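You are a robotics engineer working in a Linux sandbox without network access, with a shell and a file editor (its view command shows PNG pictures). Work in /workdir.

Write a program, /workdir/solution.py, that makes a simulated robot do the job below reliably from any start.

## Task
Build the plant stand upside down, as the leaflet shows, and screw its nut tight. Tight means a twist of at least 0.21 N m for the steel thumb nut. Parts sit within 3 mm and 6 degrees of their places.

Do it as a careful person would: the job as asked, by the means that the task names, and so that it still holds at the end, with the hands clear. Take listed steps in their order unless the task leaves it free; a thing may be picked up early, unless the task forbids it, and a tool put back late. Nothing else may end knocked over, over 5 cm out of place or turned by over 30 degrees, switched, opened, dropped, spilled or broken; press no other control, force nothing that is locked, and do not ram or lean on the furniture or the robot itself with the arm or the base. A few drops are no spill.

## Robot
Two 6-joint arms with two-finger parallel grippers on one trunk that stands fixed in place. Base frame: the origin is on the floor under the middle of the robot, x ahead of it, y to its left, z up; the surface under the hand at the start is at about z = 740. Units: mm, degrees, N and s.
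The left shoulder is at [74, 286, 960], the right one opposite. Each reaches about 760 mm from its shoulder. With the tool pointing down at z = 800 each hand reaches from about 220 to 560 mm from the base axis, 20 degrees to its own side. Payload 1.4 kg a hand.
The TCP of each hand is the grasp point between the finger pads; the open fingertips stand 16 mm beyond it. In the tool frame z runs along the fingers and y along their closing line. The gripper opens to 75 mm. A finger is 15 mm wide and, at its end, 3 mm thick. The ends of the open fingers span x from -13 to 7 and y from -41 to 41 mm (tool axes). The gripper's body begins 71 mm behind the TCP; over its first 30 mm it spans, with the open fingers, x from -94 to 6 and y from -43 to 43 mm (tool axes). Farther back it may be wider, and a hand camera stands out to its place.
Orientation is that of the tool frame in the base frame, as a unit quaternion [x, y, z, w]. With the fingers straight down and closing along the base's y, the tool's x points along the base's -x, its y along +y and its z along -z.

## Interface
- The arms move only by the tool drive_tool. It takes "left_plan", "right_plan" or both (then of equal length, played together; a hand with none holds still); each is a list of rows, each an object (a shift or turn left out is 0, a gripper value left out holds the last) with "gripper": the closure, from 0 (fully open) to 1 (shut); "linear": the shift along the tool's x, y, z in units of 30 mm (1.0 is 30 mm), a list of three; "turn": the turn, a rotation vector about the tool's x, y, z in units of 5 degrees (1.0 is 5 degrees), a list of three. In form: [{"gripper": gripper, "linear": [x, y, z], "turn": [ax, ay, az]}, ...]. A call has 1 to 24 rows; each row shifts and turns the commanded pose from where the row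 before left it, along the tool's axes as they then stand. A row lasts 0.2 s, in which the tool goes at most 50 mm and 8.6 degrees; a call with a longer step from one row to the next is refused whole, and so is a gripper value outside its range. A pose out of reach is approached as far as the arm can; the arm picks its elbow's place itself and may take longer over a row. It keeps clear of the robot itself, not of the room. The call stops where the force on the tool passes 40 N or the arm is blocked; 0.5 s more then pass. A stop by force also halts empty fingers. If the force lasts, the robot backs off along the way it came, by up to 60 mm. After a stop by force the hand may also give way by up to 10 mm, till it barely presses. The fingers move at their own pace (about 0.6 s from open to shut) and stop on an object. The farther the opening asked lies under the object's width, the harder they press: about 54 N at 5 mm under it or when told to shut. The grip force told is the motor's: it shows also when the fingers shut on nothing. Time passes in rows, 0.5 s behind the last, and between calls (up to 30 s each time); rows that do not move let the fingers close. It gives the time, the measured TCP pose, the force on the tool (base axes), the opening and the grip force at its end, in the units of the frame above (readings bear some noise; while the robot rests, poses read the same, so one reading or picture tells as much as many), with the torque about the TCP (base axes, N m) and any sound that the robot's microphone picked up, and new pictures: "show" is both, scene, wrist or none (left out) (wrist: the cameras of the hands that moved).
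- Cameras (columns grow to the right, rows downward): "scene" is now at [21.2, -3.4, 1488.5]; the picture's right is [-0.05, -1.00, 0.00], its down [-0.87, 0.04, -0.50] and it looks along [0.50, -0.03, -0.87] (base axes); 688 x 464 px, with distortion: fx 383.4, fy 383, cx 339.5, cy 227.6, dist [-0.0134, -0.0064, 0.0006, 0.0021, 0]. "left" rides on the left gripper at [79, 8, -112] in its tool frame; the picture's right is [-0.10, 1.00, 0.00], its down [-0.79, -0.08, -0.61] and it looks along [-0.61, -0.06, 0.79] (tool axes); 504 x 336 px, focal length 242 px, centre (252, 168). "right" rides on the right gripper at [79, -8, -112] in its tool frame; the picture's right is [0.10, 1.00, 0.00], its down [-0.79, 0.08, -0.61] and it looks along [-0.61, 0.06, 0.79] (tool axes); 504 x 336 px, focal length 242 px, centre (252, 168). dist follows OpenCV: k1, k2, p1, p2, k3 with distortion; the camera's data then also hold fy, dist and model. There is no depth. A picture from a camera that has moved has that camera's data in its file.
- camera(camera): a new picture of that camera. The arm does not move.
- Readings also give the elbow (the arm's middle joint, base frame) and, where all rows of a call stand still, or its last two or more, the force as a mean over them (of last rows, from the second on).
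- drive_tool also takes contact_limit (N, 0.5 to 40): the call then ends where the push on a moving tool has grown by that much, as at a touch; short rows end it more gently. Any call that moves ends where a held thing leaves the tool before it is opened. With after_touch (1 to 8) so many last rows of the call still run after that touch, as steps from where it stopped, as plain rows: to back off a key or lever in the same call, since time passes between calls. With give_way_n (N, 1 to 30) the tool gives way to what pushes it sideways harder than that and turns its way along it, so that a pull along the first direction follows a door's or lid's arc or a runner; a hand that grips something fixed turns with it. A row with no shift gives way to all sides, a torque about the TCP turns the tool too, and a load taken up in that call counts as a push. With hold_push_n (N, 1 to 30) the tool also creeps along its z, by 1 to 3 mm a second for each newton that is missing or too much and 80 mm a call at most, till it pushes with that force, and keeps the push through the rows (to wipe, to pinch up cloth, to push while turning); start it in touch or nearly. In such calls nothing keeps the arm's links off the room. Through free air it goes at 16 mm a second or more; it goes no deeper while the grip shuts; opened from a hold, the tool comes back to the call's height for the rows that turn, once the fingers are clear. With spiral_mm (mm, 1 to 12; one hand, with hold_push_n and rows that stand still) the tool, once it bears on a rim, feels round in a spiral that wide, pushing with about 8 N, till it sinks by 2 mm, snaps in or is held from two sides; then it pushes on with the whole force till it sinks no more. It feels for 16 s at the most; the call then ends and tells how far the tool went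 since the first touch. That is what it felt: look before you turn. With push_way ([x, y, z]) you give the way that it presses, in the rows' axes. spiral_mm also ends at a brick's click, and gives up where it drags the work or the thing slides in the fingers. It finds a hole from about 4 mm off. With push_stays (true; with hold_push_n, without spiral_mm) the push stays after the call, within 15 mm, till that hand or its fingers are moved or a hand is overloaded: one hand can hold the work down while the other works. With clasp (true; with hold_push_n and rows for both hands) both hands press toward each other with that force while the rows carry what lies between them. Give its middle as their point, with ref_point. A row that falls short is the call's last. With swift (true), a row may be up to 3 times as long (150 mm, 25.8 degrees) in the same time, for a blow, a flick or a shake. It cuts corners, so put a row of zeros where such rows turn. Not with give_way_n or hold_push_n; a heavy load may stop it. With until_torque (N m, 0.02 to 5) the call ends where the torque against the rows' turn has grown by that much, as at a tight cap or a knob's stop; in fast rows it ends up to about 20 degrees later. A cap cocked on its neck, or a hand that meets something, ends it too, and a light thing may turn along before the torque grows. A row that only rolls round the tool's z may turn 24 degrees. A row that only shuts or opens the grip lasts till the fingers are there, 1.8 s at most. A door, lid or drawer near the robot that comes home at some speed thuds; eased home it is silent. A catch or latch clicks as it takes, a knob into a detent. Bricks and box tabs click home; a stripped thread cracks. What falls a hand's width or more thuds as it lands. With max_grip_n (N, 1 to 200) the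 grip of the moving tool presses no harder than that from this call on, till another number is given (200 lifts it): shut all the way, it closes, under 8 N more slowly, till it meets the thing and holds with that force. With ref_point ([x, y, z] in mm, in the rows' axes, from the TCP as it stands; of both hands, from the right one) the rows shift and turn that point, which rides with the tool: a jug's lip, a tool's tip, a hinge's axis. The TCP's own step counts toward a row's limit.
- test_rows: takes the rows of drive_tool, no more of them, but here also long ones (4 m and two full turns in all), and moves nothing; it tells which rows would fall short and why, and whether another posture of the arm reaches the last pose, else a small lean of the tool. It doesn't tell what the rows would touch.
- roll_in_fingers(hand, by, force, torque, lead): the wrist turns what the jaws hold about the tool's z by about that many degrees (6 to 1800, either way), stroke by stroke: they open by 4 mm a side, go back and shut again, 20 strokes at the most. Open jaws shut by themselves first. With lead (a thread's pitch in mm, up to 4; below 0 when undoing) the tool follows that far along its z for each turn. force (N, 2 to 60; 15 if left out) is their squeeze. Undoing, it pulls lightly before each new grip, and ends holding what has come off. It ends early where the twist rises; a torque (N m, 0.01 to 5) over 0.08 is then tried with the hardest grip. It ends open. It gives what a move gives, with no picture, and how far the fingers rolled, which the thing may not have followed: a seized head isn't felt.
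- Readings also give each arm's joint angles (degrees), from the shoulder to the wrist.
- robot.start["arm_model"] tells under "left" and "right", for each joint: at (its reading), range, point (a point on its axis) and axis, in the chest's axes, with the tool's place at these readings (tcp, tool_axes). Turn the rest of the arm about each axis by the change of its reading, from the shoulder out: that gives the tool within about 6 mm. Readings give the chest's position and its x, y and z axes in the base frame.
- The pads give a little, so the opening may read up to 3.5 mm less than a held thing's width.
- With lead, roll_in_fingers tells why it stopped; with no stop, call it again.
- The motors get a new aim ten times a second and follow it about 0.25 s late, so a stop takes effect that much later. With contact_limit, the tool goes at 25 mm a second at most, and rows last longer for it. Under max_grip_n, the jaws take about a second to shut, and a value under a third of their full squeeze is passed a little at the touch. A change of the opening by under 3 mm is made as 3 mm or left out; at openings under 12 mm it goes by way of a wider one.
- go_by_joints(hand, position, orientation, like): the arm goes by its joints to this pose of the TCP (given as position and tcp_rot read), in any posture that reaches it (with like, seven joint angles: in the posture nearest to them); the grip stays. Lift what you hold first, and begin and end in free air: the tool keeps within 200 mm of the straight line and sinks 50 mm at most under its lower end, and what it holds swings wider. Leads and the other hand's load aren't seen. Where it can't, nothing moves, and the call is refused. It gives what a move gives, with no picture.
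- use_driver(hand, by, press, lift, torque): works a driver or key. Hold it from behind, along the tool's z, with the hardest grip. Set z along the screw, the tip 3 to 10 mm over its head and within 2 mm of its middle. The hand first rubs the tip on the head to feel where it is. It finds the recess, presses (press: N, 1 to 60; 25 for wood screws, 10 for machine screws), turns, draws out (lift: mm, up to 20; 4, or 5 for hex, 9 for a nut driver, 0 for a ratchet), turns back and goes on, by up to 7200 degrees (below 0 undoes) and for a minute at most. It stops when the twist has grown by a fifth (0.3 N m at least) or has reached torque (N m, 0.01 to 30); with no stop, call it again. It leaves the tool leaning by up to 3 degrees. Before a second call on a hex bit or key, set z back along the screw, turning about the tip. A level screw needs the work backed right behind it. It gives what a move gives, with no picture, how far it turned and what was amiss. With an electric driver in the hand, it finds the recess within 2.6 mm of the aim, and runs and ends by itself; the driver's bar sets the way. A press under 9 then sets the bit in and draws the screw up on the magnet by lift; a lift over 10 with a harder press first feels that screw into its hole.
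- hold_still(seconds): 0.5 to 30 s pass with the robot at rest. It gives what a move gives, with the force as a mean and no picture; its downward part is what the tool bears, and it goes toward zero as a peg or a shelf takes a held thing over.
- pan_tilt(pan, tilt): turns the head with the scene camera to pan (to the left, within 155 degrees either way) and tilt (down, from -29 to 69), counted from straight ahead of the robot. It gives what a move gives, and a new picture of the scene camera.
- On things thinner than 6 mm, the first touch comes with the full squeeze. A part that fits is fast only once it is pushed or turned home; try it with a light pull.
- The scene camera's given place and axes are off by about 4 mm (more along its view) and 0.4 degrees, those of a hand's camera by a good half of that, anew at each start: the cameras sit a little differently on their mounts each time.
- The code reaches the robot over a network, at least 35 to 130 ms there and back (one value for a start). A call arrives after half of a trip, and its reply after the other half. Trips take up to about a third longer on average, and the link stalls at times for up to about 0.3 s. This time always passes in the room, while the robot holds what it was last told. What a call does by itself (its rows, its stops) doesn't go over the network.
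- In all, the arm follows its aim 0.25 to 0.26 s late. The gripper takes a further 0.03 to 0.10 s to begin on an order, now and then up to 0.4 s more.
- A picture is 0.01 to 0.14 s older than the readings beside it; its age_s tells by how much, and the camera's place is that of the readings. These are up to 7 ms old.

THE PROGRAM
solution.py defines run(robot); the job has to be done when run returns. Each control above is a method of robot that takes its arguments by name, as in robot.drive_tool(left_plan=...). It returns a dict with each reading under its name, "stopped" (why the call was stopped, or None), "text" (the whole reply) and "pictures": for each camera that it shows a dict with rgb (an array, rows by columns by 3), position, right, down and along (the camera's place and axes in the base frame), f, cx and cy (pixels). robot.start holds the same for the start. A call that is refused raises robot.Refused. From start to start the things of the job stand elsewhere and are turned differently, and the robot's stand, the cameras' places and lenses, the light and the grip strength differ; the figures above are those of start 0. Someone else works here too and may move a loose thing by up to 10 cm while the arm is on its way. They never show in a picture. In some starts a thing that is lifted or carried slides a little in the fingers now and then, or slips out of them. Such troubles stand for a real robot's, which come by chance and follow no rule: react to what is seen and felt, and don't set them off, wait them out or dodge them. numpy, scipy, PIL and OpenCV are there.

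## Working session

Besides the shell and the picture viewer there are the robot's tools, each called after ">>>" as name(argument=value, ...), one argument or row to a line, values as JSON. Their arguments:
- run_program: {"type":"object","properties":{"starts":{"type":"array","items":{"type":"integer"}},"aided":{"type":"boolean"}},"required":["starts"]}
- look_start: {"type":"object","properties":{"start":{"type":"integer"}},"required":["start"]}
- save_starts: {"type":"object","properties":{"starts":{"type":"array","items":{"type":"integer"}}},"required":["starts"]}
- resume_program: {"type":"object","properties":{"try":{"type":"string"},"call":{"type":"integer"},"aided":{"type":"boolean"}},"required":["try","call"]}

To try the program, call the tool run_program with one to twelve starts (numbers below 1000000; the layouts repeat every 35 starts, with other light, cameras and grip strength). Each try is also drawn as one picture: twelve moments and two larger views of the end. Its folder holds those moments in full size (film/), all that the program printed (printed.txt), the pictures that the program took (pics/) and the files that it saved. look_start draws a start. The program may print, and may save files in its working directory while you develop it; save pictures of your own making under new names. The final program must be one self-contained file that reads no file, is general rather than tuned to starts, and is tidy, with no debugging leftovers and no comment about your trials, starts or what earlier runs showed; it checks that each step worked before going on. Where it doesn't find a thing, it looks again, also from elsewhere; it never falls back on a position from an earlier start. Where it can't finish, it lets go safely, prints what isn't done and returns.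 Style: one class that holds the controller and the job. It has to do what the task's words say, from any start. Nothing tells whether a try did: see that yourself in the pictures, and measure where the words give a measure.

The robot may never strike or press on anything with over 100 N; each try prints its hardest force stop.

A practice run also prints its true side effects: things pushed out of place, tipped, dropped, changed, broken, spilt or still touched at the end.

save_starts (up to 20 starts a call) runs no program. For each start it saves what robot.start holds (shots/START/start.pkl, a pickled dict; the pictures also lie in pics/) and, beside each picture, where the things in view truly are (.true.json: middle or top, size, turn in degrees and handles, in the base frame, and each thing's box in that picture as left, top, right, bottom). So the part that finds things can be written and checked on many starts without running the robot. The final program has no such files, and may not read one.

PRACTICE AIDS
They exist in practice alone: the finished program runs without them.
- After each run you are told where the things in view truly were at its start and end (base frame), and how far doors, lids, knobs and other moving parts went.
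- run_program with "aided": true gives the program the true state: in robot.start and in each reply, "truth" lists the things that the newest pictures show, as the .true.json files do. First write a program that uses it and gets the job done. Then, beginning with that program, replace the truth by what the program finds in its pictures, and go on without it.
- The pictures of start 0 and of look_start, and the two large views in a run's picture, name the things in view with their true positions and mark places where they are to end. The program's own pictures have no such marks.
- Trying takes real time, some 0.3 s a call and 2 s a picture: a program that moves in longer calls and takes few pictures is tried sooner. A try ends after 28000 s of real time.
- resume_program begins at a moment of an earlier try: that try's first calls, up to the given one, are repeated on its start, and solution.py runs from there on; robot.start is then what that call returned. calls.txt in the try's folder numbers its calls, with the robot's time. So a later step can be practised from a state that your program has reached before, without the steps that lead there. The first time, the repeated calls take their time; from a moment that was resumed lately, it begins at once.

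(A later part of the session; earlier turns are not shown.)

```bash
cd /workdir; wc -l p/*.py; cat p/25_hand.py; cat y9.py
```

```text
   209 p/10_geometry.py
   210 p/20_shapes.py
    70 p/25_hand.py
   161 p/30_vision.py
   129 p/35_colour.py
   122 p/37_grasps.py
   185 p/40_state.py
   338 p/50_seeing.py
   256 p/60_moving.py
   233 p/70_planning.py
   522 p/80_job.py
    99 p/85_nut.py
     3 p/90_run.py
  2537 total
# ---------------------------------------------------------------- the robot's body
# A finger's sections, from its tip to its root: z, the two ends in x, and the inner and outer face in y.

FINGER = np.array([(14.5, -5.3, 6.3, 0, 2.4), (1.6, -16.3, 6.3, -0.15, 4.6), (-13.4, -29.8, 6.3, 0.7, 7.5),
                   (-33.4, -47.9, 6.3, 2, 16.1), (-56.4, -86, 6.3, 3.4, 25.5)])
FINGER_BULK = np.array([(16, -11, 7, 0, 3.5), (1.6, -18, 7.3, 0, 5.6), (-13.4, -31, 7.5, 0, 8.7),
                        (-33.4, -50, 7.5, 0, 17.5), (-56.4, -90, 7.5, 0, 27), (-70, -90, 7.5, 0, 28)])
FULL_OPENING = 75.0
PALM = block(-94, 8, -50, 50, -100, -57)
MOTOR = post(33, -200, -100, -44)
STALK = block(-15, 85, -10, 10, -140, -122)
ARM_SOLIDS = [post(48, -110, 45), post(48, -45, 305), block(-98, 35, -42, 42, -35, 275, 35),
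              block(-94, 42, -38, 38, -35, 110, 30)]
ARM_BALLS = [(1, 50, [(0, 0, 130), (0, 0, 200), (0, 0, 264)]),
             (2, 48, [(-45, 0, 30), (-60, 0, 85), (-60, 0, 140), (-60, 0, 195), (-60, 0, 245)]),
             (3, 45, [(0, 0, 37), (0, 0, 74), (-61, 0, 71)])]
BEAM = block(-200, 155, -434.5, 434.5, 785, 870)
TRUNK = [BEAM, post(32, 870, 1500, -59)]
HAND_BALLS = np.array([(x, y * side, z, radius) for side in (1, -1) for x, y, z, radius in
                       ((-5, 33, -5, 27), (-9, 45, -57, 31), (-72, 45, -63, 32), (83, 5, -125, 26))]
                      + [(-44, 0, -131, 40), (-53, 0, -186, 40)])


def finger_mesh(opening, side, sections):
    return loft([rectangle(x0, x1, side * (opening / 2 + inner), side * (opening / 2 + outer), z)
                 for z, x0, x1, inner, outer in sections])


def fingers_mesh(opening, sections):
    return join(finger_mesh(opening, 1, sections), finger_mesh(opening, -1, sections))


def lens_solid(hand):
    return block(-14, 14, -14, 14, -24, 2, pose=MOUNT[hand])


def finger_solids(opening):
    return [block(root[1], root[2], *sorted((s * opening / 2, s * (opening / 2 + root[4]))), root[0], tip[0])
            for tip, root in zip(FINGER_BULK, FINGER_BULK[1:]) for s in (1, -1)]


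def moved_solids(T, solids):
    return [(T @ pose, half, rounding) for pose, half, rounding in solids]


def faces_of(solids):
    return np.concatenate([loft(corners(solid))['faces'] for solid in solids])


FINGER_SKIN = np.r_[rectangle(-11, 7, 0, 3.5, 16), skin(finger_mesh(0, 1, FINGER_BULK), 8)]
BODY_SKIN = {hand: skin({'faces': faces_of([PALM, MOTOR, STALK, lens_solid(hand)])}, 13) for hand in SIDE}


def hand_skin(hand, opening):
    finger = FINGER_SKIN + [0, opening / 2, 0]
    return np.r_[finger, finger * [1, -1, 1], BODY_SKIN[hand]]


def body_room(hand, q):
    """For each row of joint readings: how far the hand is from the robot's body, and the wrist from the first axis."""
    frames = links(hand, q)
    balls = apply(frames[6], HAND_BALLS[:, :3])
    fixed = distance(balls.reshape(-1, 3), [TRUNK[1], post(41, -110, 20, pose=shoulder(hand))], 90)
    fixed = np.minimum(fixed, distance(balls.reshape(-1, 3), [BEAM], 90) + 7).reshape(balls.shape[:2])
    on_arm = apply(inv(frames[1]) @ frames[6], HAND_BALLS[:, :3])
    upper_arm = np.linalg.norm(on_arm - np.clip(on_arm[..., 2:], 0, 264) * UP, axis=2) - 38
    wrist_out = ((frames[4] - frames[0])[:, :3, 3] * frames[0][:, :3, 0]).sum(1)
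    return np.minimum((np.minimum(fixed, upper_arm) - HAND_BALLS[:, 3]).min(1), wrist_out - 50)


from lib import *
print(len(BODY_SKIN['left']),len(FINGER_SKIN))
rod=SOLIDS['top'][1]; axis=np.c_[np.zeros((60,2)),np.linspace(16,ROD_TIP,60)]
for kind in ('cleat','pillar','plate','nut','leg'):
    parent,seats,depth=SEATS[kind]; base=np.eye(4) if parent=='top' else SEATS['pillar'][1][0]
    way=base@shift(z=np.linspace(depth+15,0,4))@seats[0]; bad=[]; ok=0
    for g,w,c in zip(*GRASPS[kind]):
        tools=way@g; tools=np.r_[tools,backed_off(tools[-1:],30)]
        pts=hand_skin('left',w+12); pts=pts[pts[:,2]<=-5]
        if distance(apply(tools,pts).reshape(-1,3),[rod],12).min()<=1: continue
        ok+=1
        dense=base@shift(z=np.linspace(depth+15,0,30))@seats[0]@g
        e=distance(apply(inv(dense),axis).reshape(-1,3),[PALM,MOTOR,STALK,lens_solid('left')],20).min()-3.8
        if e<-1: bad.append((round(g[0,3]),round(g[2,3]),round(180-tilt(g)),round(e)))
    print(kind,ok,len(bad),bad[:14])
```

```bash
cd /workdir; cat p/70_planning.py
```

```text
    # ------------------------------------------------------------ choosing grasps and places

    def strain(self, hand, tools):
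        """What it costs to pass through the tool poses along the last axis but two: more near the joints' ends."""
        q = self.joints_to(hand, tools)
        room, elbow = joint_room(q).min(-1), q[..., 2].min(-1)
        return np.where(room > (1 if self.held(hand) else 3), 2.5 * ramp(room, 16, 3) ** 2 + 2 * ramp(elbow, 75, 30) ** 2, np.inf)

    def cramp(self, hand, tools, opening, solids, with_arm=True):
        """What it costs to have the hand at these poses: more near solids.

        A grasp that is planned has to leave room for the millimetres by which it will be off once it is made.
        """
        points, spare = hand_skin(hand, opening), 0 if self.held(hand) else 2
        tips, rest = points[points[:, 2] > -5], points[points[:, 2] <= -5]
        if distance(apply(tools, tips).reshape(-1, 3), solids, 5).min() < spare - 1.7:
            return np.inf
        if with_arm:
            room = self.clearance(hand, self.joints_to(hand, tools), rest, solids).min()
        else:
            room = distance(apply(tools, rest).reshape(-1, 3), solids, 12).min()
        return 2 * ramp(room, 12, 3) ** 2 if room > spare + 1 else np.inf

    def free_seats(self, name):
        """The poses on its parent that a part may still take."""
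        _, seats, _ = SEATS[kind_of(name)]
        taken = [self.local[leg][:3, 3] for leg in LEGS if leg in self.fitted and name in LEGS]
        return np.array([seat for seat in seats if all(np.linalg.norm(seat[:3, 3] - at) > 15 for at in taken)])

    def ways_in(self, name, seats=None, above=0):
        """For given seats, or else all free ones: poses of a part from over the stand down to a height above that seat."""
        parent, _, depth = SEATS[kind_of(name)]
        lifts = shift(z=np.linspace(depth + 15, above, 4))
        return self.pose(parent) @ lifts @ (self.free_seats(name) if seats is None else seats)[:, None]

    def choose_seat(self, name, seat=None):
        """The seat that a held part can best be led to, and how far over it the hand has to stop.

        None if there is no such seat, or if the part is not held any more.
        """
        hand, seats = self.parent.get(name), self.free_seats(name) if seat is None else seat[None]
        if hand in SIDE and self.holding(hand):
            for above in range(0, LET_GO_BY[kind_of(name)] + 1, 6):
                choice = self.choose(name, self.ways_in(name, seats, above))
                if choice:
                    return seats[choice[4]], above
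        return None

    def choose(self, name, ways, limit=np.inf, known_picks=None, known_ways=None, among=None):
        """The best way to take a part and lead it along one of several ways, each a row of its poses.

        Gives the cost, hand, grasp, width and number of the way, or None if nothing is cheaper than the limit.
        Calls may share what is known about cramped grasps: where the part lies, and along their ways.
        """
        kind = kind_of(name)
        riders = self.riders(name)
        stand = [] if kind == 'top' else [other for other in self.riders('top') if other not in riders]
        known_picks, known_ways = ({} if known is None else known for known in (known_picks, known_ways))
        best = None
        for hand in [self.parent[name]] if self.parent[name] in SIDE else self.free_hands():
            holding = self.held(hand) == name
            grasps, widths, costs = among or GRASPS[kind]
            if holding:
                grasps, widths, costs = inv(self.local[name])[None], np.array([self.opening(hand)]), np.zeros(1)
            at = self.pose(name) @ grasps
            picks = np.stack([backed_off(at, 45), backed_off(at, 20), at, shift(z=50 * (kind != 'top')) @ at], 1)
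            if hand not in known_picks:
                known_picks[hand] = (costs, np.zeros(1)) if holding else (
                    costs + self.strain(hand, picks) + self.mistrust(hand, at), np.where(self.grounded(at, widths), np.inf, np.nan))
            costs, at_pick = known_picks[hand]
            at_stand = known_ways.setdefault(hand, np.full((len(grasps), len(ways)), np.nan))
            usable = np.flatnonzero(costs + np.nan_to_num(at_pick) + np.nan_to_num(at_stand).min(1) < limit)
            tools = ways[None] @ grasps[usable, None, None]
            totals = costs[usable, None] + self.strain(hand, tools)
            totals[self.grounded(tools[:, :, -1], widths[usable, None])] = np.inf
            around = self.obstacles(hand, riders + stand, False)
            checks = 0
            for i, way in zip(*np.unravel_index(np.argsort(totals, None), totals.shape)):
                cost, grasp, width = totals[i, way], usable[i], widths[usable[i]]
                if cost >= limit or checks > 1200:
                    break
                if at_pick[grasp] == np.inf:
                    continue
                checks += 1
                passed = np.r_[tools[i, way], backed_off(tools[i, way, -1:], 30)]
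                if np.isnan(at_stand[grasp, way]):
                    at_stand[grasp, way] = self.cramp(hand, passed, width + 12, self.solids(stand), False)
                if np.isnan(at_pick[grasp]) and cost + at_stand[grasp, way] < limit:
                    beside = around + self.solids(riders[1:] + stand)
                    at_pick[grasp] = self.cramp(hand, picks[grasp, :3], opening_for(kind, width), beside + self.solids([name]))
                    if at_pick[grasp] < np.inf == self.cramp(hand, picks[grasp, 2:3], width, beside, False):
                        at_pick[grasp] = np.inf
                cost += at_stand[grasp, way] + at_pick[grasp]
                if cost < limit:
                    cost += self.cramp(hand, passed, width + 12, around)
                if cost < limit:
                    limit, best = cost, (cost, hand, grasps[grasp], width, way)
        return best

    def grounded(self, tools, widths):
        """A quick test: at which tool poses a fingertip, the palm or the camera would be in the table."""
        upward, above = tools[..., 2, :3], tools[..., 2, 3] - self.pose('board')[2, 3] + BOARD_THICKNESS
        tips = 14 * upward[..., 2] - np.abs(upward[..., 1]) * widths / 2
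        body = -57 * upward[..., 2] - 43 * np.abs(upward[..., 1]) - 94 * upward[..., 0]
        return above + np.minimum(np.minimum(tips, body), upward @ (85, 0, -125)) < -3

    def mistrust(self, hand, tools, width=1):
        """What it costs to go near the tool poses at which a hand has failed."""
        result = np.zeros(len(tools))
        for T in self.failed[hand]:
            apart = inv(T) @ tools
            result += 2 * np.exp(-(np.linalg.norm(apart[:, :3, 3], axis=1) / 30 + angle_of(apart) / 20) / width)
        return result

    def spots(self, name, cost):
        """Free places on the board for a part, each with what it costs: the cheapest first, well apart."""
        x, y = grid(np.arange(-130, 131, 10.0), np.arange(-370, 371, 10.0))
        board = self.pose('board')
        places = apply(board, np.c_[x, y, 0 * x])
        radius = np.linalg.norm((SKIN[kind_of(name)] - MIDDLE[kind_of(name)]) * [1, 1, name != 'top'], axis=1).max()
        solids = self.solids(set(self.local) - {'board', *self.riders(name), *self.riders('left'), *self.riders('right')})
        room = np.min([distance(places + z * UP, solids + TRUNK, 250) for z in (3, 100, 150)], 0) - radius
        inside = np.minimum(160 - np.abs(x), 400 - np.abs(y))
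        costs = cost(places) + 1.5 * ramp(room, 60, 10) ** 2 + ramp(inside, 90, 50) ** 2
        chosen = []
        for i in np.argsort(costs):
            if room[i] > 10 and inside[i] >= 50 and all(np.linalg.norm(places[i] - place) > 35 for _, place in chosen):
                chosen.append((costs[i], places[i]))
        return chosen

    def choose_stand_move(self, name, limit):
        """Where to carry the stand so that a part can be fitted at a cost under a limit: that cost and pose, or None."""
        local, now = self.local['top'], self.pose('top')

        def cost(places):
            reach = {hand: np.linalg.norm((places - shoulder(hand)[:3, 3])[:, :2], axis=1) for hand in SIDE}
            return (ramp(reach['right'], 400, 560) * 3) ** 2 / 2 + ramp(reach['left'], 430, 650) * 1.5 + (
                ramp(np.minimum(*reach.values()), 340, 240) * 2 + np.linalg.norm(places - now[:3, 3], axis=1) / 400)

        best, known = None, ({}, {})
        stay = (cost(now[None, :3, 3])[0], now[:3, 3])
        for place_cost, place in [stay] + self.spots('top', cost)[:8]:
            for spin in sorted(np.arange(-165, 181, 15), key=abs):
                extra = 0.5 * place_cost + abs(spin) / 400
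                if extra >= limit:
                    break
                target = shift(*(place - now[:3, 3])) @ now @ rz(spin)
                self.local['top'] = inv(self.pose('board')) @ target
                fitting = self.choose(name, self.ways_in(name), limit - extra, *known)
                self.local['top'] = local
                way = self.stand_way(target) if fitting else None
                if way is not None:
                    carrying = self.choose('top', way[None, ::max(len(way) // 4, 1)], limit=3 * (limit - extra - fitting[0]))
                    if carrying:
                        limit = extra + fitting[0] + carrying[0] / 3
                        best = (limit, target)
        return best

    def stand_way(self, target):
        """Poses of the stand on its way to a target, low over the board. None if something is in the way."""
        now = self.pose('top')
        solids = self.solids(set(self.local) - {'board', *self.riders('top'), *self.riders('left'), *self.riders('right')})
        for lift in (7, 30):
            way = shift(z=lift) @ np.r_[now[None], between(now, target, 20, 6)]
            room = distance(apply(way, self.carried('top')).reshape(-1, 3), solids + TRUNK, 10).reshape(len(way), -1).min(1)
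            if room.min() > min(8, room[0] - 1):
                return way
        return None

    def plan(self, name, limit=12):
        """What it costs to fit a part from where it is, and where the stand goes first (None if it stays)."""
        choice = self.choose(name, self.ways_in(name), limit)
        staying = (choice[0] if choice else np.inf, None)
        if staying[0] <= EASY[kind_of(name)]:
            return staying
        return self.choose_stand_move(name, min(staying[0] - 0.4, limit)) or staying

    def handy_spots(self, name):
        """Free places for a part, the best first: in easy reach, and not far from where it is."""
        def cost(places):
            reach = np.min([np.linalg.norm((places - shoulder(hand)[:3, 3])[:, :2], axis=1) for hand in SIDE], 0)
            return np.abs(reach - 360) / 100 + np.linalg.norm(places - self.pose(name)[:3, 3], axis=1) / 400

        return [place for _, place in self.spots(name, cost)]

    def choose_rest(self, name, limit):
        """Where to set a part down so that it can then be fitted at a cost under a limit. None if nowhere.

        A rest from which it cannot be fitted counts as a step on the way: the more upright, the better.
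        """
        kind, parent, local = kind_of(name), self.parent[name], self.local[name]
        best, known_picks = None, {}
        for place in self.handy_spots(name)[:4]:
            for rest, releases, extra in SET_DOWNS[kind]:
                for yaw in self.rng.permutation(np.arange(0, 360, 30)):
                    targets = shift(*place) @ rz(yaw) @ releases
                    carrying = self.choose(name, way_down(targets), 3 * (limit - extra), known_picks)
                    if carrying:
                        spent = extra + carrying[0] / 3
                        self.parent[name], self.local[name] = 'board', inv(self.pose('board')) @ shift(*place) @ rz(yaw) @ rest
                        total = spent + min(self.plan(name, min(limit - spent, 12))[0], 16 + tilt(rest) / 15)
                        self.parent[name], self.local[name] = parent, local
                        if total < limit:
                            limit, best = total - 0.2, targets[carrying[4]]
        return best

    def choose_touchdown(self, name):
        """Where a held part can be brought down to the board leaning as it does. None if nowhere."""
        resting = set_on_ground(kind_of(name), frame(self.pose(name)[:3, :3]))
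        targets = np.array([shift(*place) @ rz(yaw) @ resting for place in self.handy_spots(name)[:8] for yaw in (0, -45, 45)])
        choice = self.choose(name, way_down(targets)) if len(targets) else None
        return choice and targets[choice[4]]

    def choose_shove(self, name):
        """How to shove a part toward a freer place in easier reach: the hand and its first and last pose, or None."""
        pose, middle = self.pose(name), self.middle(name)
        points = apply(pose, SKIN[kind_of(name)])
        solids = self.solids(set(self.local) - {name}) + TRUNK
        bearing, lean = grid(np.arange(0, 360, 30), [0, 15, 30, 45])
        best, limit = None, 20
        for way in rz(np.arange(0, 360, 20))[:, :3, 0]:
            if min(distance(points + 3 * UP + mm * way, solids).min() for mm in (15, 30, 45, 60)) < 0:
                continue
            end, behind = middle + 50 * way, ((points - middle) @ way).min() - 22
            cost = (min(np.linalg.norm((end - shoulder(hand)[:3, 3])[:2]) for hand in SIDE) / 30 - 10
                    - distance(end[None] + 50 * UP, solids, 45)[0] / 10 + self.rng.uniform(0, 0.5))
            tools = shift(*(middle + behind * way)[:2], points[:, 2].min()) @ pinch(0, 3, bearing, lean)
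            stroke = shift(*(40 - behind) * way)
            choice = self.choose(name, np.array([[pose, stroke @ pose]]), limit - cost,
                                 among=gathered([(inv(pose) @ tools, 0, lean / 30)]))
            if choice:
                limit, best = cost + choice[0], (choice[1], pose @ choice[2], stroke @ pose @ choice[2])
        return best
```

```bash
cd /workdir; grep -n "def skin" -A14 p/10_geometry.py; grep -n "def distance" -A22 p/10_geometry.py; cat p/37_grasps.py; export OMP_NUM_THREADS=1 OPENBLAS_NUM_THREADS=1; python y9.py; cat t6.py
```

```text
# ---------------------------------------------------------------- grasps and seats

def pinch(x, lowest, bearing, lean):
    """Tool poses on a part: the pads' ends are centred over x, the lowest corner of a fingertip is at a height,
    and the fingers lean toward a bearing, with the camera behind them."""
    angle = np.radians(lean)
    drop = 6 * np.cos(angle) + np.maximum(7 * np.sin(angle), -9 * np.sin(angle))
    return shift(x, 0, lowest + drop) @ rz(bearing) @ ry(-lean) @ DOWN @ shift(z=-10)


def across(z, bearing, lean, short):
    """Tool poses that close across a part's axis at a height, with the grasp point so far short of that axis."""
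    return shift(z=z) @ rz(bearing) @ ry(-lean) @ DOWN @ shift(3, 0, -short)


def grasps_of(kind):
    """Families of ways to hold a kind of part: tool poses in its frame, the width held, and what each way costs."""
    around = np.arange(0, 360, 15)
    if kind == 'top':
        lowest, bearing, lean = grid([150, 159], around, np.arange(0, 51, 10))
        return [(pinch(0, lowest, bearing, lean), 7.6, lean / 60 + (lowest - 150) / 6)]
    if kind == 'cleat':
        x, bearing, lean = grid(np.arange(-54, 55, 6), [0, 180], np.arange(-30, 46, 5))
        flat = pinch(x, 3, bearing, lean), 44, np.abs(x) / 25 + np.abs(lean) / 60
        x, bearing, lean = grid([-30, 0, 30], [0, 180], [-20, 0, 20, 40])
        return flat, (inv(RESTS[kind][1][0]) @ pinch(x, 28, bearing, lean), 18, 4 + np.abs(x) / 25)
    if kind == 'pillar':
        bearing, lean = grid(around[::3], np.r_[-110:-59:10, 0:111:5])
        by_head = across(101, bearing, lean, 4), np.where(bearing % 90, 51, 48), np.abs(np.abs(lean) - 35) / 50
        z, bearing, lean = np.c_[grid([63], around, np.r_[-130:-69:10, 110:131:10]),
                                 grid([19], around, np.r_[-130:-59:10, 70:131:10])]
        return by_head, (across(z, bearing, lean, 6), 39, np.abs(np.abs(lean) - 35) / 50 + (101 - z) / 25)
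    if kind == 'leg':
        x, depth, lean = grid([19, 23, 27, 32, 37], [38, 33, 28, 23], [10, 14, 18, 22, 26, 30])
        by_faces = (pinch(x, np.interp(x, *np.transpose(LEG_UPPER)) - depth, 0, lean), 14,
                    (38 - depth) / 25 + ramp(x, 28, 48) + np.abs(lean - 18) / 20)
        slope, bearing = grid(np.r_[-20:111:10, 170:261:15], [0, 180])
        by_knee = shift(27, 0, 27) @ ry(-slope) @ pinch(0, -6, bearing, 0), 14, 4
        side, bearing, lean = grid([90, -90], [0, 180], np.arange(-40, 61, 10))
        by_edges = [(shift(x, 0, z) @ ry(-slope) @ rx(side) @ pinch(0, -4.5, bearing, lean), width, cost + np.abs(lean) / 60)
                    for x, z, slope, width, cost in ((15, 21.3, 7, 36.5, 4), (44.5, 46, 59, 22.5, 4), (55, 66.4, 63, 19.6, 5))]
        return by_faces, by_knee, *by_edges
    if kind == 'plate':
        bearing, lean = grid(around, np.arange(0, 46, 5))
        by_boss = pinch(0, 4, bearing, lean), 20.9, lean / 25
        bearing, lean = grid(around[::2], [40, 45, 50])
        return by_boss, (inv(RESTS[kind][1][0]) @ pinch(0, 2, bearing, lean), 60, 4)
    lowest, bearing, lean = grid([3.5, 6.5, 9.5], around, np.arange(0, 46, 5))
    from_above = pinch(0, lowest, bearing, lean), 29.6, lean / 30 + (lowest - 3.5) / 4
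    bearing, lean = grid(around, [-90, -75, -60, 60, 75, 90])
    on_its_side = across(10, bearing, lean, 8), 29.6, 4
    bearing, lean = grid(around[::2], [35, 45, 50])
    return from_above, on_its_side, (inv(RESTS[kind][2][0]) @ pinch(0, 2.5, bearing, lean), 29.6, 4)


def gathered(families):
    """Families of grasps as three arrays: all their poses, widths and costs."""
    columns = zip(*[(poses, *np.broadcast_arrays(width, costs, poses[:, 0, 0])[:2]) for poses, width, costs in families])
    return tuple(np.concatenate(column) for column in columns)


GRASPS = {kind: gathered(grasps_of(kind)) for kind in RESTS}
ROUND = ('top', 'plate', 'nut')

# Where each part belongs: on which part, in which poses, and how far above these it first meets the stand.
SEATS = {
    'cleat': ('top', shift(z=15.8) @ rz(np.array([0, 180])), ROD_TIP - 15.8),
    'pillar': ('top', shift(z=17.9) @ rz(np.arange(0, 360, 90)), ROD_TIP - 17.9),
    'leg': ('pillar', rz(np.arange(0, 360, 90)) @ shift(25.0, 0, 87.2), 39.8),
    'plate': ('top', shift(z=144.9) @ rz(np.arange(0, 360, 15)), ROD_TIP - 144.9),
    'nut': ('top', shift(z=164.4) @ rz(np.arange(0, 360, 15)), ROD_TIP - 164.4),
}
LEG_SAG = shift(-0.5, 0, -0.3) @ ry(2.2)  # how a leg hangs in the play of its slot
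NUT_HOME = shift(z=156.9)  # The nut's seat is where its thread begins; from there it is screwed down to here.
TWIST = 0.34  # N m: what the nut is tightened to, with room for the reading's error


def backed_off(tools, mm):
    """Tool poses drawn back from a grasp, half along the fingers and half upward."""
    return shift(*np.moveaxis(mm * unit(UP - tools[..., :3, 2]), -1, 0)) @ tools


def way_down(targets):
    """The ways, from above, to where a part may be set down."""
    return shift(z=np.array([40, 0])) @ np.reshape(targets, (-1, 1, 4, 4))


def set_downs(kind):
    """The rests that a part may be set down to, the poses in which it is let go for that, and what it costs.

    A flat part cannot be turned over in one grasp: it is let go steeply, to topple the right way up.
    """
    spins = rz(np.arange(0, 360, {'cleat': 180, 'pillar': 45}.get(kind, 30)))
    rests = [rest for rest, _ in RESTS[kind] if tilt(rest) < 135]
    ways = [(rest, [set_on_ground(kind, rest @ spin) for spin in spins] if rest[2, 2] < 0.5 and kind != 'leg' else [rest], 0)
            for rest in rests]
    if kind in ('cleat', 'leg', 'plate'):
        lean, lift = (62, 42) if kind == 'plate' else (50, 0)
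        steep = spins @ rx(lean) @ inv(spins) @ rests[0]
        ways.append((rests[0], [shift(z=lift) @ set_on_ground(kind, pose) for pose in steep], 3))
    return ways


SET_DOWNS = {kind: set_downs(kind) for kind in SEATS}


def opening_for(kind, width):
    return min(width + (20 if kind == 'leg' else 26), FULL_OPENING)


GATES = {kind: 13.2 if kind == 'cleat' else depth for kind, (_, _, depth) in SEATS.items()}
WATCHED = {'cleat': [(48, 0, 18), (-48, 0, 18), (0, 0, 18)], 'pillar': [(0, 0, 0), (0, 0, 25), (0, 0, -10)],
           'leg': [(-6, 0, 0), (-6, 0, 30), (-24, 0, 0), (30, 0, 15)], 'plate': [(0, 0, 0), (0, 0, -20)],
           'nut': [(0, 0, 0), (0, 0, -10)]}
LET_GO_BY = {'cleat': 6, 'pillar': 6, 'leg': 24, 'plate': 6, 'nut': 0}  # how far over its seat, if it has to be
EASY = {'cleat': 3.0, 'pillar': 1.3, 'leg': 1.5, 'plate': 1.6, 'nut': 1.2}


def level(T):
    return shift(T[0, 3], T[1, 3]) @ rz(heading(T))


481 285
cleat 188 118 [(-50, 21, 25, -25), (-54, 19, 0, -27), (-57, 21, 15, -9), (-56, 20, 10, -10), (-55, 20, 5, -12), (-54, 19, 0, -12), (-51, 20, 15, -12), (-45, 21, 20, -25), (-49, 20, 5, -25), (-51, 21, 20, -5), (-51, 21, 15, -10), (-49, 20, 5, -12), (-46, 20, 10, -12), (-39, 21, 15, -25)]
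pillar 784 0 []
plate 240 0 []
nut 864 0 []
leg 273 3 [(21, 35, 40, -2), (18, 32, 60, -2), (28, 17, 175, -13)]
from lib import *
def step(b,n):
    s=''; c,T=b.plan(n)
    if c>EASY[kind_of(n)]+5:
        R=b.choose_rest(n,min(c-2,10))
        if R is not None:
            s+=f'<{R[0,3]:.0f},{R[1,3]:.0f},{heading(R):.0f}>'; b.put(n,'board',inv(b.pose('board'))@R,spread(.1,.1)); c,T=b.plan(n)
    if T is not None:
        s+=f'[{T[0,3]:.0f},{T[1,3]:.0f},{wrap(heading(T)-heading(b.pose("top"))):.0f}]'; b.local['top']=inv(b.pose('board'))@T
    c=b.choose(n,b.ways_in(n))
    s+=describe(b,n,c).replace('lean','').replace('leg','L')+' '
    p=SEATS[kind_of(n)][0]; b.put(n,p,b.free_seats(n)[c[4] if c else 0],spread(.1,.1)); b.fitted.append(n)
    return s
if __name__=='__main__':
  for i in ([int(a) for a in sys.argv[1:]] or range(35)):
    b=ideal(i); t=time.time(); s=f'{i:2d} '
    for n in PARTS[1:]: s+=step(b,n)
    k=b.choose_stroke(); s+=f'{k[0][0]}{len(k[1])*8},{k[2]}' if k else 'NOSTROKE'
    print(s,f'{time.time()-t:.0f}s',flush=True)
```

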